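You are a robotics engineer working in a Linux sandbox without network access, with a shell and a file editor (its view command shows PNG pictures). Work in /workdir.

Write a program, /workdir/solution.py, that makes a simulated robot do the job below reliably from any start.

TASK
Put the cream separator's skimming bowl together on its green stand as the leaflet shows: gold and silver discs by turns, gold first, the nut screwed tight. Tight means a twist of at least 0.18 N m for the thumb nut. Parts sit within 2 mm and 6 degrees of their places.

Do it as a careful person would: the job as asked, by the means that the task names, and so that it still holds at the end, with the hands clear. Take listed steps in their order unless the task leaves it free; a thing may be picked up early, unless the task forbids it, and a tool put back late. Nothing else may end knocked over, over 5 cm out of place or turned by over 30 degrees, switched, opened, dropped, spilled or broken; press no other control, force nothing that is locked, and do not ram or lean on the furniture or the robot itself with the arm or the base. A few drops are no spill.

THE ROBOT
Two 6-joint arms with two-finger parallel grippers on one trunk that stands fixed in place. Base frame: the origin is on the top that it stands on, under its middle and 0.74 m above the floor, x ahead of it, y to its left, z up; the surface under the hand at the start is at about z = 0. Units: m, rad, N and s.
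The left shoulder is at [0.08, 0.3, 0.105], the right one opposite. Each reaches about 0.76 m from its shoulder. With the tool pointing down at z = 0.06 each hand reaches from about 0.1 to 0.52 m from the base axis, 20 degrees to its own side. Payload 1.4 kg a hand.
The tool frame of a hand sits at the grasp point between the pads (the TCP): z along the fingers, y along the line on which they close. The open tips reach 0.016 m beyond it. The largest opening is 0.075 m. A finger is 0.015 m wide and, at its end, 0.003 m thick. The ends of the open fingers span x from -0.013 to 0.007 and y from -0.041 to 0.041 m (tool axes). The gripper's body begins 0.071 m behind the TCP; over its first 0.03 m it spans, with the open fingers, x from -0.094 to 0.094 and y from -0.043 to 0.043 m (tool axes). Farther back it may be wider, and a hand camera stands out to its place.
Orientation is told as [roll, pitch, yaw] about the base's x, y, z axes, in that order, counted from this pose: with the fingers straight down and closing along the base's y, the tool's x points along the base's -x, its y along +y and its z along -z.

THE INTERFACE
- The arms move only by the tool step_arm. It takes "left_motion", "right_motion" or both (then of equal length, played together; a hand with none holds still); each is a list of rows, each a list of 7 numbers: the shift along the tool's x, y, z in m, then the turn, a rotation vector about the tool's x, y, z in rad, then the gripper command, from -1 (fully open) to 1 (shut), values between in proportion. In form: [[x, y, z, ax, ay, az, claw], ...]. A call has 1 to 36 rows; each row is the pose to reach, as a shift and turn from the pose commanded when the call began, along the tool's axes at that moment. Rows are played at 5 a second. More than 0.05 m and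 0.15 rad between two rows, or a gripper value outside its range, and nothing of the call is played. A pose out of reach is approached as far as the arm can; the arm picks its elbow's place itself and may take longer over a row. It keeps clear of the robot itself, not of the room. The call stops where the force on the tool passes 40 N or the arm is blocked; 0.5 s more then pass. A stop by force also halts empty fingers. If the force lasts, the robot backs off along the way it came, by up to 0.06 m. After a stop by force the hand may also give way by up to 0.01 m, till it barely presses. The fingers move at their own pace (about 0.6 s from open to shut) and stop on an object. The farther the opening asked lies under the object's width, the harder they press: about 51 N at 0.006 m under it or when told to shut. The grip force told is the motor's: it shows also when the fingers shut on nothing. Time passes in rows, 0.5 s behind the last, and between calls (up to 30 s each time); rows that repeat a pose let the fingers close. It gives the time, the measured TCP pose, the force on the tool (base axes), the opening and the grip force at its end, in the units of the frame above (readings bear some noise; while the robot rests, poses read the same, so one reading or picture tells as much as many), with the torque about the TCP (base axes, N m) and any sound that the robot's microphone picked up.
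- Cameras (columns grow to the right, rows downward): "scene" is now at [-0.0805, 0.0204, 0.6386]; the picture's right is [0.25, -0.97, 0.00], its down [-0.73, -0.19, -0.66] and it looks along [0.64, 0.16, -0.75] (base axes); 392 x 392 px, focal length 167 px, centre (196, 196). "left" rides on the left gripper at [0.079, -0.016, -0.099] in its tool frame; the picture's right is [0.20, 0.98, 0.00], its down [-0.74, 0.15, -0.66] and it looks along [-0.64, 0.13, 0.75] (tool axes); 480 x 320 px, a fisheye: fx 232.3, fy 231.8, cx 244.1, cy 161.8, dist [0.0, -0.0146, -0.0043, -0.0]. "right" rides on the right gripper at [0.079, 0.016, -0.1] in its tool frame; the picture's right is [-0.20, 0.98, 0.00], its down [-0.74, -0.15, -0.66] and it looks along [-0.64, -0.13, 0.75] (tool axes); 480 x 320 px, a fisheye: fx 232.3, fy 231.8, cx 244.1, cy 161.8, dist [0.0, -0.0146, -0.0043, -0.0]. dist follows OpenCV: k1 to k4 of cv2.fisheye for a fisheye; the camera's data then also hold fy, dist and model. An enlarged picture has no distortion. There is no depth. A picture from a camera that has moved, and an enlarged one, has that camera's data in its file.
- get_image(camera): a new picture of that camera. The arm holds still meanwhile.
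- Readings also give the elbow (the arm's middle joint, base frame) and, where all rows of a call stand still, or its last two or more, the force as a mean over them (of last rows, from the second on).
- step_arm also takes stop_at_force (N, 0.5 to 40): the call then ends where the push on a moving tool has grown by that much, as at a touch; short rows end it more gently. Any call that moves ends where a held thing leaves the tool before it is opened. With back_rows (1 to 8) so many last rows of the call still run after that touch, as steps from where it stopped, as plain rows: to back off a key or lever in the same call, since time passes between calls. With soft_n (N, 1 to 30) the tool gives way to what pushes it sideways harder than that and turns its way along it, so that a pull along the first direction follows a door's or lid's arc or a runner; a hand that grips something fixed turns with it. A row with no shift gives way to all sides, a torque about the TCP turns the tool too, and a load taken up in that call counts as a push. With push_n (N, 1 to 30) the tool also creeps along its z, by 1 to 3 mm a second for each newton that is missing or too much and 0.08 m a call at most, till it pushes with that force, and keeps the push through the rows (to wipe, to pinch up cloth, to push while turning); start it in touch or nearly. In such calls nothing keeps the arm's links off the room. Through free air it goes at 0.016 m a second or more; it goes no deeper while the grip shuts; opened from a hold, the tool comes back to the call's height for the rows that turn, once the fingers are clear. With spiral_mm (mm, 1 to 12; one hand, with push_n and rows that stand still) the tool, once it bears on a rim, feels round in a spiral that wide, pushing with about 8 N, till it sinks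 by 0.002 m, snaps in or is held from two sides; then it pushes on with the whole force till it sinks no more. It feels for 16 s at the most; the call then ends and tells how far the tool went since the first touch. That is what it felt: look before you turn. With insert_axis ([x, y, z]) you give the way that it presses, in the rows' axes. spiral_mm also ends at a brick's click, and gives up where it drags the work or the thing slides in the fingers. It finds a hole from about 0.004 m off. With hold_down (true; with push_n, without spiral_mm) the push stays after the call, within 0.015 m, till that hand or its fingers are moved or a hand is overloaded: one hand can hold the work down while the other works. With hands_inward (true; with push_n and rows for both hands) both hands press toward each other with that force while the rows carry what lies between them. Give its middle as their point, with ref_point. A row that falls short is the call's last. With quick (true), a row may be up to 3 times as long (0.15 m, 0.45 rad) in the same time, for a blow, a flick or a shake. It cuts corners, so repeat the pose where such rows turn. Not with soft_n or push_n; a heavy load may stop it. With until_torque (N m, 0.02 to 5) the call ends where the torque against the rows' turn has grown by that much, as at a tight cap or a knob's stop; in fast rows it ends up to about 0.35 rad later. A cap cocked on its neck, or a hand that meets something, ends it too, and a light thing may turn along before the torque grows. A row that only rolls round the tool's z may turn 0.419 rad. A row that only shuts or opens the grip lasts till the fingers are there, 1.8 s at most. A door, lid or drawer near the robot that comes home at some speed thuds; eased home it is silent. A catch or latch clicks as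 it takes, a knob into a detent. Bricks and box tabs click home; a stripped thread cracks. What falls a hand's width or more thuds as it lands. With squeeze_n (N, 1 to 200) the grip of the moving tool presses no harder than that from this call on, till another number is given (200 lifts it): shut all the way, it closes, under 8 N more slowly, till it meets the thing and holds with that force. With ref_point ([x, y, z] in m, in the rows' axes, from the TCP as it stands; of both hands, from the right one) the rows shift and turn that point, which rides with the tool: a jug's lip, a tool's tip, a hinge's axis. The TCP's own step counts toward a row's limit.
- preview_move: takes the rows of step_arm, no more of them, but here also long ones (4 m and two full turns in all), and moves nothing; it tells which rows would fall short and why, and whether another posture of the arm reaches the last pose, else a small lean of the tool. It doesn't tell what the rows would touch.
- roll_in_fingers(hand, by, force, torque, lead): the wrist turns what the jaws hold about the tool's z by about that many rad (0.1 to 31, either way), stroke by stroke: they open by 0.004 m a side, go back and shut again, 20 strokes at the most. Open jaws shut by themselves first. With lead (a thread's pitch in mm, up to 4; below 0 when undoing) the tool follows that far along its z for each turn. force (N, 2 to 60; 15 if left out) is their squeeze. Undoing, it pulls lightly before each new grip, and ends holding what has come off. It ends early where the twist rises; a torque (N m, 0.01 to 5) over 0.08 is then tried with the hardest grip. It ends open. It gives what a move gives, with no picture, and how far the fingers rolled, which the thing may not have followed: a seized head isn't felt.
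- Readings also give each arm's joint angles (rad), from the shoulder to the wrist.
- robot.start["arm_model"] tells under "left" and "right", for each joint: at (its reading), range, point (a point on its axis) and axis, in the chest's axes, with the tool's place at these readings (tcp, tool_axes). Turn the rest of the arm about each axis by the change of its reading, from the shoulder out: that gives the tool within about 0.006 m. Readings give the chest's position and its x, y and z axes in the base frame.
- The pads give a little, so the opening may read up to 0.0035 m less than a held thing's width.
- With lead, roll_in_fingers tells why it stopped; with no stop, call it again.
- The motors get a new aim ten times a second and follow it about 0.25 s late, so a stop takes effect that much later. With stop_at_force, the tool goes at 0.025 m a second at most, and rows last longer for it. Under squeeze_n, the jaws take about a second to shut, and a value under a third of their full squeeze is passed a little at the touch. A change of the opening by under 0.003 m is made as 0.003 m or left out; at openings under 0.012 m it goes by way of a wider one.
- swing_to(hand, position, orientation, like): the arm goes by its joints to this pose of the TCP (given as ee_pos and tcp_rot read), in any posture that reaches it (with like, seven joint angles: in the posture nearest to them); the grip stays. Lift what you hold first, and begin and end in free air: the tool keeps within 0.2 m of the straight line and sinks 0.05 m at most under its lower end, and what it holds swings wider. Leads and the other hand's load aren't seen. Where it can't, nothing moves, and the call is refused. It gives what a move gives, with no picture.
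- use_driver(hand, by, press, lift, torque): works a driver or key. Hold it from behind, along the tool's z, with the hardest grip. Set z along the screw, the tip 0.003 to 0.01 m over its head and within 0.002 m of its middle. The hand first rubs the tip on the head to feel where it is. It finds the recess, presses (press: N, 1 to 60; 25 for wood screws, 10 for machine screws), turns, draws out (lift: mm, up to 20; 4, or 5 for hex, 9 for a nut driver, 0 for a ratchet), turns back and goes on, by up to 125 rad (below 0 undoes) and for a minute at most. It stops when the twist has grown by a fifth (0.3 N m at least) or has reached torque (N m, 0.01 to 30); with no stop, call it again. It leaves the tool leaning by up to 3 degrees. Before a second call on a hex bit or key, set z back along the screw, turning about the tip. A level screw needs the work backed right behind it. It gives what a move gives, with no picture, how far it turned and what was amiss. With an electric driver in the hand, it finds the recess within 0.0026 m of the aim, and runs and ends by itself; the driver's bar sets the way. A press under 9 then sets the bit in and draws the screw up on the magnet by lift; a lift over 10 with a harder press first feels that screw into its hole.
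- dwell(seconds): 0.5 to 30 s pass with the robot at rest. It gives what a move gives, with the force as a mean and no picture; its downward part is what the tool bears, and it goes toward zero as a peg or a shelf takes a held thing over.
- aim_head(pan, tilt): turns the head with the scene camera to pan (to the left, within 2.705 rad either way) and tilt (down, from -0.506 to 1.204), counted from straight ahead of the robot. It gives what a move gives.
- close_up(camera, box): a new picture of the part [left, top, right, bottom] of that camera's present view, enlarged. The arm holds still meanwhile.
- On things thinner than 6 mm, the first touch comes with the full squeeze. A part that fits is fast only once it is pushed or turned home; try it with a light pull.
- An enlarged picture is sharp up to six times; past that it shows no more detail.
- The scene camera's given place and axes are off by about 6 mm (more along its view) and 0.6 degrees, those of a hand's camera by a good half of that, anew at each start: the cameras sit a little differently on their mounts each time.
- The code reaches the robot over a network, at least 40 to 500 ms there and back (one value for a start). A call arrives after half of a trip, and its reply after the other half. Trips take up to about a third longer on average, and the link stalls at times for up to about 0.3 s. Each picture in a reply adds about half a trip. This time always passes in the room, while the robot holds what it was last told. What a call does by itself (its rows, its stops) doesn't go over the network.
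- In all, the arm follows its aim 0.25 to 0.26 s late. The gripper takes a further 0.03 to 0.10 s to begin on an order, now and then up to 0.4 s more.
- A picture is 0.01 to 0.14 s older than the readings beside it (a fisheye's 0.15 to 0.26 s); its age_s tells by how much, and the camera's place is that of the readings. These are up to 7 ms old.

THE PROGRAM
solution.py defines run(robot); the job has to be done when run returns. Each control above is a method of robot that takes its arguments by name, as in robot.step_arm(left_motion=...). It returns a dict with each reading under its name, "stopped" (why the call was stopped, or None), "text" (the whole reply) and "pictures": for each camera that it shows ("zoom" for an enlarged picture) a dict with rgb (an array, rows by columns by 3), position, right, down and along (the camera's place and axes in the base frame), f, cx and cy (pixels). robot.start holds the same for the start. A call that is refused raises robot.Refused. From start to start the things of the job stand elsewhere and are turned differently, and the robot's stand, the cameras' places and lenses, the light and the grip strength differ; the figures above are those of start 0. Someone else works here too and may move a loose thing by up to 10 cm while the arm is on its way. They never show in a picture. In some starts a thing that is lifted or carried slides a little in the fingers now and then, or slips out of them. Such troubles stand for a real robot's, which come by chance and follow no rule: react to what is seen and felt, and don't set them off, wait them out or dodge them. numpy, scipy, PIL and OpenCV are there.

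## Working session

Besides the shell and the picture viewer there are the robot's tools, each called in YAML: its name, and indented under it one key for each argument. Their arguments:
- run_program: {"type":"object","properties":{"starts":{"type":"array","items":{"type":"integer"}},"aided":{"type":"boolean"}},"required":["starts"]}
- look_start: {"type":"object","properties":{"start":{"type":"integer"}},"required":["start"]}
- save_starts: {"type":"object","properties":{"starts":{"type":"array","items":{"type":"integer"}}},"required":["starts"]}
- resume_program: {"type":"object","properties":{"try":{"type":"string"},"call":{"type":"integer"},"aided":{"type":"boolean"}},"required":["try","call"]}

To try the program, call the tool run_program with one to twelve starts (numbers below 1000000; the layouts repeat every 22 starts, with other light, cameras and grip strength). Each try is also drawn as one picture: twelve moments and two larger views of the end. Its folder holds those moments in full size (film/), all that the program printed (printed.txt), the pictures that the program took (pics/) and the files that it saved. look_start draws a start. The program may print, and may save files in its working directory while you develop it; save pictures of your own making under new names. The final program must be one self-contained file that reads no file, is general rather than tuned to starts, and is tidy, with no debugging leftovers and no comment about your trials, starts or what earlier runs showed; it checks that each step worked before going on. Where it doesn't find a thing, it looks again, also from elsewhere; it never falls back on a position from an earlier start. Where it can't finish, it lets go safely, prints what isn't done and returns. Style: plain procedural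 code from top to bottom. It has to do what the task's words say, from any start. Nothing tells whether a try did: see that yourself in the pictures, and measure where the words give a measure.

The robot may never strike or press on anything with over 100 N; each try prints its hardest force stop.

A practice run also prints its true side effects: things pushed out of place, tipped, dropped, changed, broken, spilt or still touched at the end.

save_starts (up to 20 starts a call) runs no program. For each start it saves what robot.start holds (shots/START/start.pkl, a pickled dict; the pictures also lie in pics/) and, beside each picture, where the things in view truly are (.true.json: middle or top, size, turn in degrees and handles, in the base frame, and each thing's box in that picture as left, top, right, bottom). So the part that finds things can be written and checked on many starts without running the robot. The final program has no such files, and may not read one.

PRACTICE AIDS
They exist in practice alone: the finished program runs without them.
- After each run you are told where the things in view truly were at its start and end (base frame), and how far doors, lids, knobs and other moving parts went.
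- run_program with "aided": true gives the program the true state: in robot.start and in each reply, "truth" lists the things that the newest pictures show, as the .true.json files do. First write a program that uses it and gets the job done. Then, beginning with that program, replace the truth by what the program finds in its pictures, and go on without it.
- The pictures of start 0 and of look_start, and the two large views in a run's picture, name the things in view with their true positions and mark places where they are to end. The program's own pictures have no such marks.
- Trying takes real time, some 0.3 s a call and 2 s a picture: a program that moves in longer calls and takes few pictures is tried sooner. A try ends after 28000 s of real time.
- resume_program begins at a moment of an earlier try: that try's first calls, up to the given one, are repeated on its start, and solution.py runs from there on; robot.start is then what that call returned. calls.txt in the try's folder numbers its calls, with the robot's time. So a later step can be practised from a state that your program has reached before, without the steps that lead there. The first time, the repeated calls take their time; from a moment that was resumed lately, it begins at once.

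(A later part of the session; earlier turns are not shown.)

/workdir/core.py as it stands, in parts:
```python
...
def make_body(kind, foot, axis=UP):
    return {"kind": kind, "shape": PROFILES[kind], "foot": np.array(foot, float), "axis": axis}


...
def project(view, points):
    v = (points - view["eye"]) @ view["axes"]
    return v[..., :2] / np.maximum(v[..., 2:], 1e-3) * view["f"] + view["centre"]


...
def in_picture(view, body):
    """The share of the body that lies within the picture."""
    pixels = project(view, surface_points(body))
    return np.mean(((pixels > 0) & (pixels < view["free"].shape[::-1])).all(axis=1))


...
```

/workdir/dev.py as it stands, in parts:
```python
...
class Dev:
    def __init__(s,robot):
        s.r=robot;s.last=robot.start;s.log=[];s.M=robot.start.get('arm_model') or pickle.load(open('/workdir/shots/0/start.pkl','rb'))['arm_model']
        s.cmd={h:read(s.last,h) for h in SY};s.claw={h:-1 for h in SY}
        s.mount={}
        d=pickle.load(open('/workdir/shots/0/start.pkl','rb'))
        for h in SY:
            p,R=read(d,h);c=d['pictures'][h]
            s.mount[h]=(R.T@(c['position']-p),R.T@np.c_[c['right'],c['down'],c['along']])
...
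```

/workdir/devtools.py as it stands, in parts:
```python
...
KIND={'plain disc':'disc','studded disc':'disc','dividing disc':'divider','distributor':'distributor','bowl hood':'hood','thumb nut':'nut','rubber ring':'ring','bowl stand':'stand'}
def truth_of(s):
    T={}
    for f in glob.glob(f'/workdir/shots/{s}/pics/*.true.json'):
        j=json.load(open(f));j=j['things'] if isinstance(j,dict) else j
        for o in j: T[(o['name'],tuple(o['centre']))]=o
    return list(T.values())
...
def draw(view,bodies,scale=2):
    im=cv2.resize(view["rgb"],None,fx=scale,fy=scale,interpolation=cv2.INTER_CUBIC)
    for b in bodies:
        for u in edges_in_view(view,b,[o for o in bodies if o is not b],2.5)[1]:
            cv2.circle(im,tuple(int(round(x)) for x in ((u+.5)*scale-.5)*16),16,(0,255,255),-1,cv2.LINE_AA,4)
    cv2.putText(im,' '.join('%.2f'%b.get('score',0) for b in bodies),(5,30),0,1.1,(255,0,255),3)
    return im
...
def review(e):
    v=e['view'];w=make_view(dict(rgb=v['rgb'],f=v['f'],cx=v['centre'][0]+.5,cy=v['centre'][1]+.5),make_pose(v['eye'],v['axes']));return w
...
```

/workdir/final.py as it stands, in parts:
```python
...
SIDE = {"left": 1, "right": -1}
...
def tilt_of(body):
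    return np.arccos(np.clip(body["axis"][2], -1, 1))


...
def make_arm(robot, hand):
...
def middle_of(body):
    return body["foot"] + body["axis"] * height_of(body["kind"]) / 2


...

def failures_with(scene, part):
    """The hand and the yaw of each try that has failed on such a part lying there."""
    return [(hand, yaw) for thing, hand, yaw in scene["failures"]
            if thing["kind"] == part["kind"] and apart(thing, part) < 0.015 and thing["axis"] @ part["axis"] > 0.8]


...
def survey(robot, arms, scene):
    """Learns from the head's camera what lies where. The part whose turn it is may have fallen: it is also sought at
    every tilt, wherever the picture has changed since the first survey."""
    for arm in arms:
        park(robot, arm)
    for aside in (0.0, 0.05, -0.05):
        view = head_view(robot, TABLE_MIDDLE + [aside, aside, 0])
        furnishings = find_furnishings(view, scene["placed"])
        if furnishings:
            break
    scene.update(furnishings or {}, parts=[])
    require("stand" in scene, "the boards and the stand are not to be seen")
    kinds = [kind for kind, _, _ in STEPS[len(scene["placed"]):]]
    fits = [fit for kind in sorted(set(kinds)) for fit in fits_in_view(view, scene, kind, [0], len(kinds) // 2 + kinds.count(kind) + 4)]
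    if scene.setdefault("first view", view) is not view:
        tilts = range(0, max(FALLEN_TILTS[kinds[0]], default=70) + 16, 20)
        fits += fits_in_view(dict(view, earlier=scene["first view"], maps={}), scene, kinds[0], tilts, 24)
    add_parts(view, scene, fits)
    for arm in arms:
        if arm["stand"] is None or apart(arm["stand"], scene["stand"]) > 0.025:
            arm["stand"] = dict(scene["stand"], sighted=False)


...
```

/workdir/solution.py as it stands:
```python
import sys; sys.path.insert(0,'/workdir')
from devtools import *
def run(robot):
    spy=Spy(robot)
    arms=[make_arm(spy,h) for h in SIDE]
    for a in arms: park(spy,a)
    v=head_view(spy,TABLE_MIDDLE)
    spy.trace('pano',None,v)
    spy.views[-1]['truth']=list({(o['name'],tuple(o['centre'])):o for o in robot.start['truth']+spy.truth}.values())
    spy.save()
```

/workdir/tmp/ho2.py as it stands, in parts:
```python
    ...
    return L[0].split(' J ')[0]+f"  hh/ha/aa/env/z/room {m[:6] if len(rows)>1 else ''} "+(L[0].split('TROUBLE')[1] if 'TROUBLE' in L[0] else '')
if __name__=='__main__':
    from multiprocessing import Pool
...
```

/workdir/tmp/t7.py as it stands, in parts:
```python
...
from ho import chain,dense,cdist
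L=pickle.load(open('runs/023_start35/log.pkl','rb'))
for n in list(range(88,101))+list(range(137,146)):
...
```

run_program:
  starts: [121,122,123,124,125,126,127,128,129,130,131]
  aided: true

```text
start 121: the program ran to its end; ended at 8 s after 9 calls; force stops 0; side effects: none; picture: runs/026_start121/film.png
truly, at the start (base frame, m): bowl stand middle [0.407, 0.027, 0.061], turned 81.0 degrees; rubber ring middle [0.287, -0.214, 0.02], turned -90.0 degrees; distributor middle [0.382, -0.214, 0.037], turned -90.0 degrees; studded disc middle [0.268, 0.309, 0.026], turned -91.0 degrees; plain disc middle [0.357, 0.217, 0.026], turned -51.0 degrees; studded disc middle [0.447, 0.216, 0.026], turned -11.0 degrees; plain disc middle [0.267, 0.219, 0.026], turned 29.0 degrees; studded disc middle [0.287, -0.124, 0.026], turned 70.0 degrees; plain disc middle [0.448, 0.306, 0.026], turned 109.0 degrees; studded disc middle [0.358, 0.307, 0.026], turned 149.0 degrees; plain disc middle [0.377, -0.124, 0.026], turned -170.0 degrees; dividing disc middle [0.467, -0.124, 0.033], turned -90.0 degrees; bowl hood middle [0.487, -0.309, 0.042], turned 133.0 degrees; thumb nut middle [0.319, -0.298, 0.015], turned 80.0 degrees; disc board middle [0.358, 0.262, 0.019], turned -91.0 degrees; hood board middle [0.377, -0.21, 0.019], turned -90.0 degrees
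truly, at the end (base frame, m): bowl stand middle [0.407, 0.027, 0.061], turned 81.0 degrees; rubber ring middle [0.287, -0.214, 0.02], turned -90.0 degrees; distributor middle [0.382, -0.214, 0.037], turned -90.0 degrees; studded disc middle [0.268, 0.309, 0.026], turned -91.0 degrees; plain disc middle [0.357, 0.217, 0.026], turned -51.0 degrees; studded disc middle [0.447, 0.216, 0.026], turned -11.0 degrees; plain disc middle [0.267, 0.219, 0.026], turned 29.0 degrees; studded disc middle [0.287, -0.124, 0.026], turned 70.0 degrees; plain disc middle [0.448, 0.306, 0.026], turned 109.0 degrees; studded disc middle [0.358, 0.307, 0.026], turned 149.0 degrees; plain disc middle [0.377, -0.124, 0.026], turned -170.0 degrees; dividing disc middle [0.467, -0.124, 0.033], turned -90.0 degrees; bowl hood middle [0.487, -0.309, 0.042], turned 133.0 degrees; thumb nut middle [0.319, -0.298, 0.015], turned 80.0 degrees; green t-shirt middle [0.442, 0.518, 0.038], its own corners (two of the hem, then the upper outer ends) [[0.372, 0.519, 0.006], [0.429, 0.518, 0.005], [0.469, 0.424, 0.005], [0.382, 0.6, 0.009]], the middle of its top edge [0.534, 0.512, 0.006], 21% lying open; wash pan middle [0.435, 0.515, 0.038], turned -90.0 degrees

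start 122: the program ran to its end; ended at 8 s after 9 calls; force stops 0; side effects: none; picture: runs/026_start122/film.png
truly, at the start (base frame, m): bowl stand middle [0.392, 0.014, 0.061], turned -23.0 degrees; rubber ring middle [0.287, -0.214, 0.02], turned -90.0 degrees; distributor middle [0.382, -0.214, 0.037], turned -90.0 degrees; studded disc middle [0.243, 0.332, 0.014], turned -5.0 degrees; plain disc middle [0.371, 0.215, 0.026], turned -50.0 degrees; studded disc middle [0.461, 0.215, 0.026], turned -10.0 degrees; plain disc middle [0.281, 0.214, 0.026], turned 30.0 degrees; studded disc middle [0.229, -0.035, 0.008], turned -115.0 degrees; plain disc middle [0.5, 0.311, 0.016], turned -63.0 degrees; studded disc middle [0.371, 0.305, 0.026], turned 150.0 degrees; plain disc middle [0.377, -0.124, 0.026], turned -170.0 degrees; dividing disc middle [0.467, -0.124, 0.033], turned -90.0 degrees; bowl hood middle [0.495, -0.234, 0.042], turned 140.0 degrees; thumb nut middle [0.329, -0.286, 0.015], turned -147.0 degrees; disc board middle [0.371, 0.26, 0.019], turned -90.0 degrees; hood board middle [0.377, -0.21, 0.019], turned -90.0 degrees
truly, at the end (base frame, m): bowl stand middle [0.392, 0.014, 0.061], turned -23.0 degrees; rubber ring middle [0.287, -0.214, 0.02], turned -90.0 degrees; distributor middle [0.382, -0.214, 0.037], turned -90.0 degrees; studded disc middle [0.243, 0.332, 0.014], turned -5.0 degrees; plain disc middle [0.371, 0.215, 0.026], turned -50.0 degrees; studded disc middle [0.461, 0.215, 0.026], turned -10.0 degrees; plain disc middle [0.281, 0.214, 0.026], turned 30.0 degrees; studded disc middle [0.229, -0.035, 0.008], turned -115.0 degrees; plain disc middle [0.5, 0.311, 0.016], turned -63.0 degrees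; studded disc middle [0.371, 0.305, 0.026], turned 150.0 degrees; plain disc middle [0.377, -0.124, 0.026], turned -170.0 degrees; dividing disc middle [0.467, -0.124, 0.033], turned -90.0 degrees; bowl hood middle [0.495, -0.234, 0.042], turned 140.0 degrees; thumb nut middle [0.329, -0.286, 0.015], turned -147.0 degrees; green t-shirt middle [0.442, 0.518, 0.038], its own corners (two of the hem, then the upper outer ends) [[0.372, 0.519, 0.006], [0.429, 0.518, 0.005], [0.469, 0.424, 0.005], [0.382, 0.6, 0.009]], the middle of its top edge [0.534, 0.512, 0.006], 21% lying open; wash pan middle [0.435, 0.515, 0.038], turned -90.0 degrees

start 123: the program ran to its end; ended at 9 s after 9 calls; force stops 0; side effects: none; picture: runs/026_start123/film.png
truly, at the start (base frame, m): bowl stand middle [0.413, 0.029, 0.061], turned 113.0 degrees; rubber ring middle [0.287, -0.214, 0.02], turned -90.0 degrees; distributor middle [0.382, -0.214, 0.037], turned -90.0 degrees; studded disc middle [0.276, 0.302, 0.026], turned -93.0 degrees; plain disc middle [0.362, 0.208, 0.026], turned -53.0 degrees; studded disc middle [0.452, 0.204, 0.026], turned -13.0 degrees; plain disc middle [0.272, 0.212, 0.026], turned 27.0 degrees; studded disc middle [0.266, -0.066, 0.012], turned -70.0 degrees; plain disc middle [0.5, 0.304, 0.016], turned 173.0 degrees; studded disc middle [0.366, 0.298, 0.026], turned 147.0 degrees; plain disc middle [0.377, -0.124, 0.026], turned -170.0 degrees; dividing disc middle [0.467, -0.124, 0.033], turned -90.0 degrees; bowl hood middle [0.521, -0.236, 0.04], turned -28.0 degrees; thumb nut middle [0.376, -0.286, 0.015], turned -160.0 degrees; disc board middle [0.364, 0.253, 0.019], turned -93.0 degrees; hood board middle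 [0.377, -0.21, 0.019], turned -90.0 degrees
truly, at the end (base frame, m): bowl stand middle [0.413, 0.029, 0.061], turned 113.0 degrees; rubber ring middle [0.287, -0.214, 0.02], turned -90.0 degrees; distributor middle [0.382, -0.214, 0.037], turned -90.0 degrees; studded disc middle [0.276, 0.302, 0.026], turned -93.0 degrees; plain disc middle [0.362, 0.208, 0.026], turned -53.0 degrees; studded disc middle [0.452, 0.204, 0.026], turned -13.0 degrees; plain disc middle [0.272, 0.212, 0.026], turned 27.0 degrees; studded disc middle [0.266, -0.066, 0.012], turned -70.0 degrees; plain disc middle [0.5, 0.304, 0.016], turned 173.0 degrees; studded disc middle [0.366, 0.298, 0.026], turned 147.0 degrees; plain disc middle [0.377, -0.124, 0.026], turned -170.0 degrees; dividing disc middle [0.467, -0.124, 0.033], turned -90.0 degrees; bowl hood middle [0.521, -0.236, 0.04], turned -28.0 degrees; thumb nut middle [0.376, -0.286, 0.015], turned -160.0 degrees; green t-shirt middle [0.442, 0.518, 0.038], its own corners (two of the hem, then the upper outer ends) [[0.372, 0.519, 0.006], [0.429, 0.518, 0.005], [0.469, 0.424, 0.005], [0.382, 0.6, 0.009]], the middle of its top edge [0.534, 0.512, 0.006], 21% lying open; wash pan middle [0.435, 0.515, 0.038], turned -90.0 degrees

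start 124: the program ran to its end; ended at 9 s after 9 calls; force stops 0; side effects: none; picture: runs/026_start124/film.png
truly, at the start (base frame, m): bowl stand middle [0.426, 0.028, 0.061], turned 72.0 degrees; rubber ring middle [0.242, -0.212, 0.02], turned -94.0 degrees; distributor middle [0.342, -0.205, 0.037], turned 88.0 degrees; studded disc middle [0.276, 0.303, 0.026], turned -89.0 degrees; plain disc middle [0.367, 0.214, 0.026], turned -49.0 degrees; studded disc middle [0.457, 0.215, 0.026], turned -9.0 degrees; plain disc middle [0.277, 0.213, 0.026], turned 31.0 degrees; studded disc middle [0.177, -0.207, 0.012], turned -85.0 degrees; plain disc middle [0.456, 0.305, 0.026], turned 111.0 degrees; studded disc middle [0.366, 0.304, 0.026], turned 151.0 degrees; plain disc middle [0.338, -0.128, 0.026], turned -174.0 degrees; dividing disc middle [0.427, -0.135, 0.033], turned -94.0 degrees; bowl hood middle [0.411, -0.259, 0.042], turned -88.0 degrees; thumb nut middle [0.296, -0.297, 0.015], turned -94.0 degrees; disc board middle [0.366, 0.259, 0.019], turned -89.0 degrees; hood board middle [0.332, -0.214, 0.019], turned -94.0 degrees
truly, at the end (base frame, m): bowl stand middle [0.426, 0.028, 0.061], turned 72.0 degrees; rubber ring middle [0.242, -0.212, 0.02], turned -94.0 degrees; distributor middle [0.342, -0.205, 0.037], turned 88.0 degrees; studded disc middle [0.276, 0.303, 0.026], turned -89.0 degrees; plain disc middle [0.367, 0.214, 0.026], turned -49.0 degrees; studded disc middle [0.457, 0.215, 0.026], turned -9.0 degrees; plain disc middle [0.277, 0.213, 0.026], turned 31.0 degrees; studded disc middle [0.177, -0.207, 0.012], turned -85.0 degrees; plain disc middle [0.456, 0.305, 0.026], turned 111.0 degrees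; studded disc middle [0.366, 0.304, 0.026], turned 151.0 degrees; plain disc middle [0.338, -0.128, 0.026], turned -174.0 degrees; dividing disc middle [0.427, -0.135, 0.033], turned -94.0 degrees; bowl hood middle [0.411, -0.259, 0.042], turned -88.0 degrees; thumb nut middle [0.296, -0.297, 0.015], turned -94.0 degrees; green t-shirt middle [0.442, 0.518, 0.038], its own corners (two of the hem, then the upper outer ends) [[0.372, 0.519, 0.006], [0.429, 0.518, 0.005], [0.469, 0.424, 0.005], [0.382, 0.6, 0.009]], the middle of its top edge [0.534, 0.512, 0.006], 21% lying open; wash pan middle [0.435, 0.515, 0.038], turned -90.0 degrees

start 125: the program ran to its end; ended at 9 s after 9 calls; force stops 0; side effects: none; picture: runs/026_start125/film.png
truly, at the start (base frame, m): bowl stand middle [0.38, 0.044, 0.061], turned 104.0 degrees; rubber ring middle [0.273, -0.198, 0.02], turned -88.0 degrees; distributor middle [0.368, -0.195, 0.037], turned -88.0 degrees; studded disc middle [0.287, 0.303, 0.026], turned -90.0 degrees; plain disc middle [0.377, 0.213, 0.026], turned -50.0 degrees; studded disc middle [0.467, 0.213, 0.026], turned -10.0 degrees; plain disc middle [0.287, 0.213, 0.026], turned 30.0 degrees; studded disc middle [0.21, -0.119, 0.013], turned 23.0 degrees; plain disc middle [0.528, 0.301, 0.013], turned 35.0 degrees; studded disc middle [0.377, 0.303, 0.026], turned 150.0 degrees; plain disc middle [0.31, -0.092, 0.016], turned -168.0 degrees; dividing disc middle [0.443, -0.148, 0.023], turned -75.0 degrees; bowl hood middle [0.511, -0.298, 0.038], turned 63.0 degrees; thumb nut middle [0.371, -0.271, 0.015], turned -168.0 degrees; disc board middle [0.377, 0.258, 0.019], turned -90.0 degrees; hood board middle [0.363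, -0.191, 0.019], turned -88.0 degrees
truly, at the end (base frame, m): bowl stand middle [0.38, 0.044, 0.061], turned 104.0 degrees; rubber ring middle [0.273, -0.198, 0.02], turned -88.0 degrees; distributor middle [0.368, -0.195, 0.037], turned -88.0 degrees; studded disc middle [0.287, 0.303, 0.026], turned -90.0 degrees; plain disc middle [0.377, 0.213, 0.026], turned -50.0 degrees; studded disc middle [0.467, 0.213, 0.026], turned -10.0 degrees; plain disc middle [0.287, 0.213, 0.026], turned 30.0 degrees; studded disc middle [0.21, -0.119, 0.013], turned 23.0 degrees; plain disc middle [0.528, 0.301, 0.013], turned 35.0 degrees; studded disc middle [0.377, 0.303, 0.026], turned 150.0 degrees; plain disc middle [0.31, -0.092, 0.016], turned -168.0 degrees; dividing disc middle [0.443, -0.148, 0.023], turned -75.0 degrees; bowl hood middle [0.511, -0.298, 0.038], turned 63.0 degrees; thumb nut middle [0.371, -0.271, 0.015], turned -168.0 degrees; green t-shirt middle [0.442, 0.518, 0.038], its own corners (two of the hem, then the upper outer ends) [[0.372, 0.519, 0.006], [0.429, 0.518, 0.005], [0.469, 0.424, 0.005], [0.382, 0.6, 0.009]], the middle of its top edge [0.534, 0.512, 0.006], 21% lying open; wash pan middle [0.435, 0.515, 0.038], turned -90.0 degrees

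start 126: the program ran to its end; ended at 12 s after 9 calls; force stops 0; side effects: none; picture: runs/026_start126/film.png
truly, at the start (base frame, m): bowl stand middle [0.415, 0.071, 0.061], turned -85.0 degrees; rubber ring middle [0.287, -0.164, 0.02], turned -90.0 degrees; distributor middle [0.382, -0.164, 0.037], turned -90.0 degrees; studded disc middle [0.278, 0.355, 0.026], turned -91.0 degrees; plain disc middle [0.366, 0.209, 0.014], turned 94.0 degrees; studded disc middle [0.457, 0.262, 0.026], turned -11.0 degrees; plain disc middle [0.277, 0.265, 0.026], turned 29.0 degrees; studded disc middle [0.285, -0.006, 0.008], turned 42.0 degrees; plain disc middle [0.458, 0.352, 0.026], turned 109.0 degrees; studded disc middle [0.368, 0.353, 0.026], turned 149.0 degrees; plain disc middle [0.377, -0.074, 0.026], turned -170.0 degrees; dividing disc middle [0.467, -0.074, 0.033], turned -90.0 degrees; bowl hood middle [0.476, -0.19, 0.042], turned -126.0 degrees; thumb nut middle [0.303, -0.246, 0.015], turned 105.0 degrees; disc board middle [0.368, 0.308, 0.019], turned -91.0 degrees; hood board middle [0.377, -0.16, 0.019], turned -90.0 degrees
truly, at the end (base frame, m): bowl stand middle [0.415, 0.071, 0.061], turned -85.0 degrees; rubber ring middle [0.287, -0.164, 0.02], turned -90.0 degrees; distributor middle [0.382, -0.164, 0.037], turned -90.0 degrees; studded disc middle [0.278, 0.355, 0.026], turned -91.0 degrees; plain disc middle [0.366, 0.209, 0.014], turned 94.0 degrees; studded disc middle [0.457, 0.262, 0.026], turned -11.0 degrees; plain disc middle [0.277, 0.265, 0.026], turned 29.0 degrees; studded disc middle [0.285, -0.006, 0.008], turned 42.0 degrees; plain disc middle [0.458, 0.352, 0.026], turned 109.0 degrees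; studded disc middle [0.368, 0.353, 0.026], turned 149.0 degrees; plain disc middle [0.377, -0.074, 0.026], turned -170.0 degrees; dividing disc middle [0.467, -0.074, 0.033], turned -90.0 degrees; bowl hood middle [0.476, -0.19, 0.042], turned -126.0 degrees; thumb nut middle [0.303, -0.246, 0.015], turned 105.0 degrees; green t-shirt middle [0.442, 0.568, 0.038], its own corners (two of the hem, then the upper outer ends) [[0.372, 0.569, 0.006], [0.429, 0.568, 0.005], [0.469, 0.474, 0.005], [0.382, 0.65, 0.009]], the middle of its top edge [0.534, 0.562, 0.006], 21% lying open; wash pan middle [0.435, 0.565, 0.038], turned -90.0 degrees

start 127: the program ran to its end; ended at 10 s after 9 calls; force stops 0; side effects: none; picture: runs/026_start127/film.png
truly, at the start (base frame, m): bowl stand middle [0.437, 0.076, 0.061], turned -87.0 degrees; rubber ring middle [0.287, -0.164, 0.02], turned -90.0 degrees; distributor middle [0.397, -0.176, 0.037], turned 112.0 degrees; studded disc middle [0.287, 0.353, 0.026], turned -90.0 degrees; plain disc middle [0.377, 0.263, 0.026], turned -50.0 degrees; studded disc middle [0.467, 0.263, 0.026], turned -10.0 degrees; plain disc middle [0.266, 0.21, 0.014], turned -145.0 degrees; studded disc middle [0.297, 0.01, 0.008], turned 15.0 degrees; plain disc middle [0.467, 0.353, 0.026], turned 110.0 degrees; studded disc middle [0.377, 0.353, 0.026], turned 150.0 degrees; plain disc middle [0.331, -0.076, 0.016], turned 37.0 degrees; dividing disc middle [0.467, -0.074, 0.033], turned -90.0 degrees; bowl hood middle [0.491, -0.249, 0.042], turned 9.0 degrees; thumb nut middle [0.347, -0.245, 0.015], turned -90.0 degrees; disc board middle [0.377, 0.308, 0.019], turned -90.0 degrees; hood board middle [0.377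, -0.16, 0.019], turned -90.0 degrees
truly, at the end (base frame, m): bowl stand middle [0.437, 0.076, 0.061], turned -87.0 degrees; rubber ring middle [0.287, -0.164, 0.02], turned -90.0 degrees; distributor middle [0.397, -0.176, 0.037], turned 112.0 degrees; studded disc middle [0.287, 0.353, 0.026], turned -90.0 degrees; plain disc middle [0.377, 0.263, 0.026], turned -50.0 degrees; studded disc middle [0.467, 0.263, 0.026], turned -10.0 degrees; plain disc middle [0.266, 0.21, 0.014], turned -145.0 degrees; studded disc middle [0.297, 0.01, 0.008], turned 15.0 degrees; plain disc middle [0.467, 0.353, 0.026], turned 110.0 degrees; studded disc middle [0.377, 0.353, 0.026], turned 150.0 degrees; plain disc middle [0.331, -0.076, 0.016], turned 37.0 degrees; dividing disc middle [0.467, -0.074, 0.033], turned -90.0 degrees; bowl hood middle [0.491, -0.249, 0.042], turned 9.0 degrees; thumb nut middle [0.347, -0.245, 0.015], turned -90.0 degrees; green t-shirt middle [0.442, 0.568, 0.038], its own corners (two of the hem, then the upper outer ends) [[0.372, 0.569, 0.006], [0.429, 0.568, 0.005], [0.469, 0.474, 0.005], [0.382, 0.65, 0.009]], the middle of its top edge [0.534, 0.562, 0.006], 21% lying open; wash pan middle [0.435, 0.565, 0.038], turned -90.0 degrees

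start 128: the program ran to its end; ended at 9 s after 9 calls; force stops 0; side effects: none; picture: runs/026_start128/film.png
truly, at the start (base frame, m): bowl stand middle [0.407, 0.045, 0.061], turned -89.0 degrees; rubber ring middle [0.287, -0.214, 0.02], turned -90.0 degrees; distributor middle [0.388, -0.194, 0.037], turned -2.0 degrees; studded disc middle [0.241, 0.322, 0.016], turned 170.0 degrees; plain disc middle [0.369, 0.215, 0.026], turned -50.0 degrees; studded disc middle [0.457, 0.16, 0.014], turned -90.0 degrees; plain disc middle [0.279, 0.216, 0.026], turned 30.0 degrees; studded disc middle [0.265, -0.058, 0.008], turned -30.0 degrees; plain disc middle [0.46, 0.305, 0.026], turned 110.0 degrees; studded disc middle [0.37, 0.305, 0.026], turned 150.0 degrees; plain disc middle [0.377, -0.124, 0.026], turned -170.0 degrees; dividing disc middle [0.467, -0.124, 0.033], turned -90.0 degrees; bowl hood middle [0.509, -0.277, 0.042], turned 159.0 degrees; thumb nut middle [0.382, -0.274, 0.015], turned -23.0 degrees; disc board middle [0.369, 0.26, 0.019], turned -90.0 degrees; hood board middle [0.377, -0.21, 0.019], turned -90.0 degrees
truly, at the end (base frame, m): bowl stand middle [0.407, 0.045, 0.061], turned -89.0 degrees; rubber ring middle [0.287, -0.214, 0.02], turned -90.0 degrees; distributor middle [0.388, -0.194, 0.037], turned -2.0 degrees; studded disc middle [0.241, 0.322, 0.016], turned 170.0 degrees; plain disc middle [0.369, 0.215, 0.026], turned -50.0 degrees; studded disc middle [0.457, 0.16, 0.014], turned -90.0 degrees; plain disc middle [0.279, 0.216, 0.026], turned 30.0 degrees; studded disc middle [0.265, -0.058, 0.008], turned -30.0 degrees; plain disc middle [0.46, 0.305, 0.026], turned 110.0 degrees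; studded disc middle [0.37, 0.305, 0.026], turned 150.0 degrees; plain disc middle [0.377, -0.124, 0.026], turned -170.0 degrees; dividing disc middle [0.467, -0.124, 0.033], turned -90.0 degrees; bowl hood middle [0.509, -0.277, 0.042], turned 159.0 degrees; thumb nut middle [0.382, -0.274, 0.015], turned -23.0 degrees; green t-shirt middle [0.442, 0.518, 0.038], its own corners (two of the hem, then the upper outer ends) [[0.372, 0.519, 0.006], [0.429, 0.518, 0.005], [0.469, 0.424, 0.005], [0.382, 0.6, 0.009]], the middle of its top edge [0.534, 0.512, 0.006], 21% lying open; wash pan middle [0.435, 0.515, 0.038], turned -90.0 degrees

start 129: the program ran to its end; ended at 8 s after 9 calls; force stops 0; side effects: none; picture: runs/026_start129/film.png
truly, at the start (base frame, m): bowl stand middle [0.399, 0.026, 0.061], turned 17.0 degrees; rubber ring middle [0.277, -0.207, 0.02], turned -87.0 degrees; distributor middle [0.423, -0.208, 0.037], turned -145.0 degrees; studded disc middle [0.287, 0.303, 0.026], turned -90.0 degrees; plain disc middle [0.377, 0.213, 0.026], turned -50.0 degrees; studded disc middle [0.467, 0.213, 0.026], turned -10.0 degrees; plain disc middle [0.287, 0.213, 0.026], turned 30.0 degrees; studded disc middle [0.211, -0.206, 0.012], turned -151.0 degrees; plain disc middle [0.467, 0.303, 0.026], turned 110.0 degrees; studded disc middle [0.377, 0.303, 0.026], turned 150.0 degrees; plain disc middle [0.339, -0.208, 0.02], turned 163.0 degrees; dividing disc middle [0.453, -0.109, 0.033], turned -87.0 degrees; bowl hood middle [0.254, -0.324, 0.039], turned -24.0 degrees; thumb nut middle [0.353, -0.254, 0.015], turned -63.0 degrees; disc board middle [0.377, 0.258, 0.019], turned -90.0 degrees; hood board middle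 [0.367, -0.199, 0.019], turned -87.0 degrees
truly, at the end (base frame, m): bowl stand middle [0.399, 0.026, 0.061], turned 17.0 degrees; rubber ring middle [0.277, -0.207, 0.02], turned -87.0 degrees; distributor middle [0.423, -0.208, 0.037], turned -145.0 degrees; studded disc middle [0.287, 0.303, 0.026], turned -90.0 degrees; plain disc middle [0.377, 0.213, 0.026], turned -50.0 degrees; studded disc middle [0.467, 0.213, 0.026], turned -10.0 degrees; plain disc middle [0.287, 0.213, 0.026], turned 30.0 degrees; studded disc middle [0.211, -0.206, 0.012], turned -151.0 degrees; plain disc middle [0.467, 0.303, 0.026], turned 110.0 degrees; studded disc middle [0.377, 0.303, 0.026], turned 150.0 degrees; plain disc middle [0.339, -0.208, 0.02], turned 163.0 degrees; dividing disc middle [0.453, -0.109, 0.033], turned -87.0 degrees; bowl hood middle [0.254, -0.324, 0.039], turned -24.0 degrees; thumb nut middle [0.353, -0.254, 0.015], turned -63.0 degrees; green t-shirt middle [0.442, 0.518, 0.038], its own corners (two of the hem, then the upper outer ends) [[0.372, 0.519, 0.006], [0.429, 0.518, 0.005], [0.469, 0.424, 0.005], [0.382, 0.6, 0.009]], the middle of its top edge [0.534, 0.512, 0.006], 21% lying open; wash pan middle [0.435, 0.515, 0.038], turned -90.0 degrees

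start 130: the program ran to its end; ended at 12 s after 9 calls; force stops 0; side effects: none; picture: runs/026_start130/film.png
truly, at the start (base frame, m): bowl stand middle [0.388, 0.049, 0.061], turned 98.0 degrees; rubber ring middle [0.287, -0.214, 0.02], turned -90.0 degrees; distributor middle [0.382, -0.214, 0.037], turned -90.0 degrees; studded disc middle [0.235, 0.309, 0.014], turned -172.0 degrees; plain disc middle [0.377, 0.213, 0.026], turned -50.0 degrees; studded disc middle [0.467, 0.213, 0.026], turned -10.0 degrees; plain disc middle [0.287, 0.213, 0.026], turned 30.0 degrees; studded disc middle [0.223, -0.118, 0.013], turned 116.0 degrees; plain disc middle [0.467, 0.303, 0.026], turned 110.0 degrees; studded disc middle [0.377, 0.303, 0.026], turned 150.0 degrees; plain disc middle [0.321, -0.147, 0.016], turned -88.0 degrees; dividing disc middle [0.467, -0.124, 0.033], turned -90.0 degrees; bowl hood middle [0.526, -0.289, 0.039], turned -130.0 degrees; thumb nut middle [0.361, -0.276, 0.015], turned -10.0 degrees; disc board middle [0.377, 0.258, 0.019], turned -90.0 degrees; hood board middle [0.377, -0.21, 0.019], turned -90.0 degrees
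truly, at the end (base frame, m): bowl stand middle [0.388, 0.049, 0.061], turned 98.0 degrees; rubber ring middle [0.287, -0.214, 0.02], turned -90.0 degrees; distributor middle [0.382, -0.214, 0.037], turned -90.0 degrees; studded disc middle [0.235, 0.309, 0.014], turned -172.0 degrees; plain disc middle [0.377, 0.213, 0.026], turned -50.0 degrees; studded disc middle [0.467, 0.213, 0.026], turned -10.0 degrees; plain disc middle [0.287, 0.213, 0.026], turned 30.0 degrees; studded disc middle [0.223, -0.118, 0.013], turned 116.0 degrees; plain disc middle [0.467, 0.303, 0.026], turned 110.0 degrees; studded disc middle [0.377, 0.303, 0.026], turned 150.0 degrees; plain disc middle [0.321, -0.147, 0.016], turned -88.0 degrees; dividing disc middle [0.467, -0.124, 0.033], turned -90.0 degrees; bowl hood middle [0.526, -0.289, 0.039], turned -130.0 degrees; thumb nut middle [0.361, -0.276, 0.015], turned -10.0 degrees; green t-shirt middle [0.442, 0.518, 0.038], its own corners (two of the hem, then the upper outer ends) [[0.372, 0.519, 0.006], [0.429, 0.518, 0.005], [0.469, 0.424, 0.005], [0.382, 0.6, 0.009]], the middle of its top edge [0.534, 0.512, 0.006], 21% lying open; wash pan middle [0.435, 0.515, 0.038], turned -90.0 degrees

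start 131: the program ran to its end; ended at 9 s after 9 calls; force stops 0; side effects: none; picture: runs/026_start131/film.png
truly, at the start (base frame, m): bowl stand middle [0.407, 0.013, 0.061], turned -6.0 degrees; rubber ring middle [0.264, -0.219, 0.02], turned -89.0 degrees; distributor middle [0.346, -0.225, 0.037], turned 62.0 degrees; studded disc middle [0.267, 0.308, 0.026], turned -91.0 degrees; plain disc middle [0.355, 0.216, 0.026], turned -51.0 degrees; studded disc middle [0.445, 0.215, 0.026], turned -11.0 degrees; plain disc middle [0.265, 0.218, 0.026], turned 29.0 degrees; studded disc middle [0.23, -0.061, 0.008], turned -157.0 degrees; plain disc middle [0.507, 0.312, 0.013], turned -60.0 degrees; studded disc middle [0.357, 0.306, 0.026], turned 149.0 degrees; plain disc middle [0.352, -0.127, 0.026], turned -169.0 degrees; dividing disc middle [0.442, -0.125, 0.033], turned -89.0 degrees; bowl hood middle [0.509, -0.275, 0.039], turned -73.0 degrees; thumb nut middle [0.326, -0.299, 0.015], turned -89.0 degrees; disc board middle [0.356, 0.261, 0.019], turned -91.0 degrees; hood board middle [0.354, -0.213, 0.019], turned -89.0 degrees
truly, at the end (base frame, m): bowl stand middle [0.407, 0.013, 0.061], turned -6.0 degrees; rubber ring middle [0.264, -0.219, 0.02], turned -89.0 degrees; distributor middle [0.346, -0.225, 0.037], turned 62.0 degrees; studded disc middle [0.267, 0.308, 0.026], turned -91.0 degrees; plain disc middle [0.355, 0.216, 0.026], turned -51.0 degrees; studded disc middle [0.445, 0.215, 0.026], turned -11.0 degrees; plain disc middle [0.265, 0.218, 0.026], turned 29.0 degrees; studded disc middle [0.23, -0.061, 0.008], turned -157.0 degrees; plain disc middle [0.507, 0.312, 0.013], turned -60.0 degrees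; studded disc middle [0.357, 0.306, 0.026], turned 149.0 degrees; plain disc middle [0.352, -0.127, 0.026], turned -169.0 degrees; dividing disc middle [0.442, -0.125, 0.033], turned -89.0 degrees; bowl hood middle [0.509, -0.275, 0.039], turned -73.0 degrees; thumb nut middle [0.326, -0.299, 0.015], turned -89.0 degrees; green t-shirt middle [0.442, 0.518, 0.038], its own corners (two of the hem, then the upper outer ends) [[0.372, 0.519, 0.006], [0.429, 0.518, 0.005], [0.469, 0.424, 0.005], [0.382, 0.6, 0.009]], the middle of its top edge [0.534, 0.512, 0.006], 21% lying open; wash pan middle [0.435, 0.515, 0.038], turned -90.0 degrees
```

```bash
cd /workdir; cp final.py solution.py
cat > tmp/sv4.py <<'E'
import sys;sys.path.insert(0,'/workdir')
from devtools import *
from multiprocessing import Pool
core.trace=lambda *a,**k:0
P={int(d.split('start')[1]):d for d in sorted(glob.glob('/workdir/runs/02[56]_start*'))}
OLD=pickle.load(open('/workdir/tmp/panos.pkl','rb'))
class R: pass
def entry(s): return pickle.load(open(P[s]+'/log.pkl','rb'))['views'][0] if s in P else pickle.load(open('/workdir/runs/024_start57/log.pkl','rb'))['views'][[e['tag'] for e in pickle.load(open('/workdir/runs/024_start57/log.pkl','rb'))['views']].index('parts')] if s==57 else OLD[s]
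def job(s):
    cv2.setNumThreads(1)
    e=entry(s);v=review(e)
    r=R();r.start=pickle.load(open('/workdir/shots/0/start.pkl','rb'));arms=[make_arm(r,h) for h in SIDE]
    core.park=lambda *a:0;core.head_view=lambda *x:v
    S={'placed':[],'failures':[],'parts':[]};t=time.time();survey(r,arms,S)
    T=[o for o in {(o['name'],tuple(o['centre'])):o for o in (e['truth'] if s in P else truth_of(s%22))}.values() if o['name'] in KIND]
    d0=S['stand']['foot'][:2]-[o for o in T if o['name']=='bowl stand'][0]['centre'][:2]
    o=[f'== {s} ({s%22}) t{time.time()-t:.0f} n{len(S["parts"])} stand {np.round(d0*1e3)} wall {len(S["walls"])} '+' '.join(f"{(p['metal'] or p['kind'])[:3]}{p['score']*100:.0f}" for p in S['parts'][-4:])]
    for b in S['parts']:
        q=min(T,key=lambda q:np.linalg.norm(middle_of(b)[:2]-d0-q['centre'][:2]));d=(middle_of(b)-q['centre']-[*d0,0])*1e3
        bad=KIND[q['name']]!=b['kind'] or {'plain disc':'silver','studded disc':'gold'}.get(q['name'])!=b['metal']
        if bad or abs(d[2])>2.5 or abs(np.degrees(tilt_of(b))-q['tilt'])>4 or np.linalg.norm(d)>15: o.append(f"   {'BAD' if bad else ''} {b['kind']} {b['score']:.2f} d{np.round(d)} tilt {q['tilt']}/{np.degrees(tilt_of(b)):.0f}")
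    S.pop('first view')
    return '\n'.join(o),S
if __name__=='__main__':
    ids=[int(a) for a in sys.argv[1:]] or list(P)+[57]+list(OLD)
    with Pool(2) as p: Rr=p.map(job,ids,1)
    print('\n'.join(r[0] for r in Rr))
    if len(sys.argv)==1: pickle.dump(dict(zip(ids,[r[1] for r in Rr])),open('/workdir/tmp/scenes4.pkl','wb'))
E
time OMP_NUM_THREADS=1 OPENBLAS_NUM_THREADS=1 python tmp/sv4.py
```

```text
== 110 (0) t14 n13 stand [-9.  9.] wall 1 gol73 gol72 dis72 sil71
== 111 (1) t14 n13 stand [-6.  9.] wall 1 hoo69 sil68 sil66 sil62
== 112 (2) t14 n13 stand [7. 0.] wall 1 dis73 gol72 gol72 gol69
== 113 (3) t15 n13 stand [5. 5.] wall 1 gol73 gol72 dis70 sil69
== 114 (4) t15 n13 stand [-6. -1.] wall 1 sil73 dis71 sil71 hoo71
== 115 (5) t15 n13 stand [ 5. -3.] wall 1 sil71 hoo70 gol69 dis68
== 116 (6) t15 n13 stand [-0. -1.] wall 1 sil71 sil70 rin68 dis66
== 117 (7) t15 n13 stand [-8. -4.] wall 1 hoo72 sil72 gol70 gol70
== 118 (8) t15 n13 stand [ 7. -3.] wall 1 hoo75 gol73 dis71 gol68
== 119 (9) t15 n13 stand [ 2. -1.] wall 1 hoo74 gol72 sil71 dis66
== 120 (10) t14 n13 stand [ 1. -4.] wall 1 hoo74 gol73 gol72 dis71
== 121 (11) t14 n13 stand [-2. -2.] wall 1 gol72 sil71 hoo69 dis68
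== 122 (12) t14 n13 stand [-9. -1.] wall 1 gol70 gol68 sil67 dis67
== 123 (13) t14 n13 stand [-5. -8.] wall 1 gol74 sil73 sil68 dis68
== 124 (14) t14 n13 stand [-11.   6.] wall 1 hoo74 sil74 gol74 dis70
== 125 (15) t14 n13 stand [5. 4.] wall 1 gol67 dis66 sil64 sil62
== 126 (16) t14 n13 stand [-1.  1.] wall 1 gol71 dis71 hoo68 sil68
== 127 (17) t14 n13 stand [ 7. -7.] wall 1 sil74 gol73 sil70 dis68
== 128 (18) t14 n13 stand [-5.  7.] wall 1 gol73 gol70 gol68 dis67
== 129 (19) t14 n13 stand [-3. -5.] wall 1 sil77 sil75 gol73 dis67
== 130 (20) t14 n13 stand [-5.  6.] wall 1 gol72 gol71 dis69 sil63
== 131 (21) t14 n13 stand [ 3. -6.] wall 1 gol71 gol70 sil67 dis63
== 57 (13) t14 n12 stand [-21.  -3.] wall 1 gol71 sil70 dis66 sil65
== 1 (1) t14 n13 stand [ 6. 10.] wall 1 sil72 dis72 sil71 sil62
== 2 (2) t14 n12 stand [21. -1.] wall 1 gol72 gol71 gol71 dis64
== 4 (4) t13 n13 stand [-0.  2.] wall 1 gol75 gol75 sil75 dis69
== 5 (5) t13 n13 stand [6. 3.] wall 1 sil75 gol73 dis71 gol71
== 6 (6) t13 n13 stand [-2.  3.] wall 1 gol72 sil71 dis70 gol69
== 7 (7) t13 n13 stand [-15.  -0.] wall 1 gol71 sil70 hoo70 sil70
== 8 (8) t13 n13 stand [3. 0.] wall 1 gol71 gol70 gol63 dis63
== 9 (9) t14 n12 stand [-4.  1.] wall 1 gol74 gol72 sil68 dis66
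== 10 (10) t14 n13 stand [-9.  3.] wall 1 sil75 sil75 hoo74 sil74
== 11 (11) t13 n13 stand [-4. -5.] wall 1 gol70 gol70 gol69 dis63
== 12 (12) t14 n13 stand [-9. -3.] wall 1 sil72 sil72 gol66 sil63
== 15 (15) t13 n13 stand [ 1. 11.] wall 1 gol70 sil67 sil66 dis65
== 30 (8) t13 n13 stand [3. 4.] wall 1 hoo72 gol72 gol72 dis71
== 34 (12) t14 n13 stand [-17.  -7.] wall 1 gol73 dis73 gol67 sil63
real	4m25.442s
user	8m30.320s
sys	0m3.017s
```

```bash
cd /workdir; cat > tmp/x.py <<'E'
import sys;sys.path.insert(0,'/workdir/tmp')
from sv4 import *
SC=pickle.load(open('tmp/scenes4.pkl','rb'))
ims=[]
for s in (2,9):
    S=SC[s];print(s,sorted((p['metal'] or p['kind']) for p in S['parts']))
    v=review(entry(s));ims.append(draw(v,S['parts'],1)[150:560,100:1000])
cv2.imwrite('tmp/a.png',np.vstack(ims)[...,::-1])
E
python tmp/x.py; cat tmp/ed.py
```

```text
2 ['distributor', 'divider', 'gold', 'gold', 'gold', 'gold', 'nut', 'ring', 'silver', 'silver', 'silver', 'silver']
9 ['distributor', 'divider', 'gold', 'gold', 'gold', 'gold', 'nut', 'ring', 'silver', 'silver', 'silver', 'silver']
def sub(p,*pairs):
    p='/workdir/src/'+p;s=open(p).read()
    for a,b in pairs:
        assert s.count(a)==1,(p,a,s.count(a))
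        s=s.replace(a,b)
    open(p,'w').write(s)
```

View /workdir/tmp/a.png

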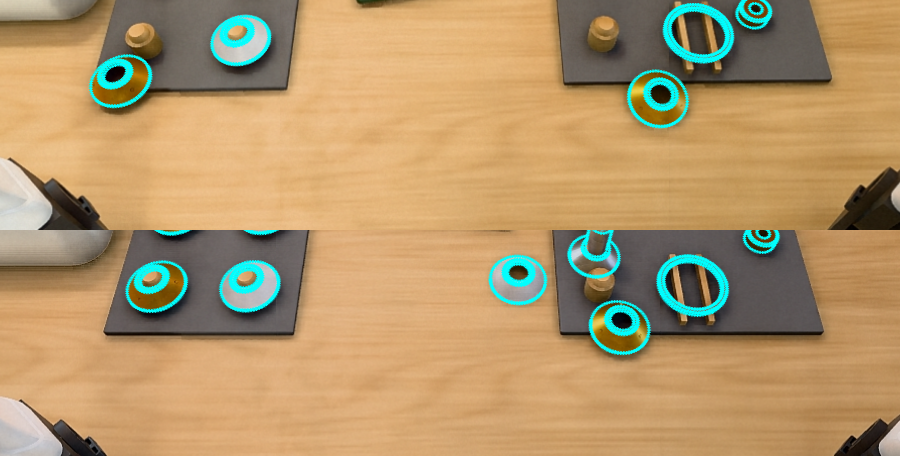

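```bash
cd /workdir; sed -i 's/\[150:560,100:1000\]//' tmp/x.py; python tmp/x.py
```

```text
2 ['distributor', 'divider', 'gold', 'gold', 'gold', 'gold', 'nut', 'ring', 'silver', 'silver', 'silver', 'silver']
9 ['distributor', 'divider', 'gold', 'gold', 'gold', 'gold', 'nut', 'ring', 'silver', 'silver', 'silver', 'silver']Traceback (most recent call last):
  File "/workdir/tmp/x.py", line 8, in <module>
    cv2.imwrite('tmp/a.png',np.vstack(ims)[...,::-1])
                            ~~~~~~~~~^^^^^
    return _nx.concatenate(arrs, 0, dtype=dtype, casting=casting)
           ~~~~~~~~~~~~~~~^^^^^^^^^^^^^^^^^^^^^^^^^^^^^^^^^^^^^^^
ValueError: all the input array dimensions except for the concatenation axis must match exactly, but along dimension 1, the array at index 0 has size 1156 and the array at index 1 has size 1144
```

View /workdir/tmp/a.png

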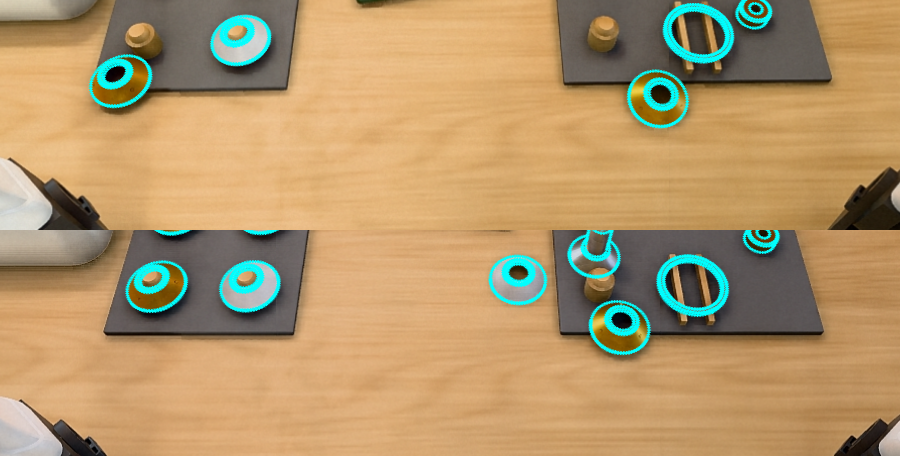

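```bash
cd /workdir; cat > tmp/x.py <<'E'
import sys;sys.path.insert(0,'/workdir/tmp')
from sv4 import *
for s in (2,9):
    v=review(entry(s));h=[o for o in truth_of(s) if o['name']=='bowl hood'][0]
    b=make_body('hood',[*h['centre'][:2],.008])
    print(s,v['rgb'].shape,project(v,np.array(h['centre'])).round(),'share in picture',in_picture(v,b))
E
python tmp/x.py
```

```text
2 (380, 1156, 3) [842.  31.] share in picture 0.9166666666666666
9 (376, 1144, 3) [780.  19.] share in picture 0.5694444444444444
```

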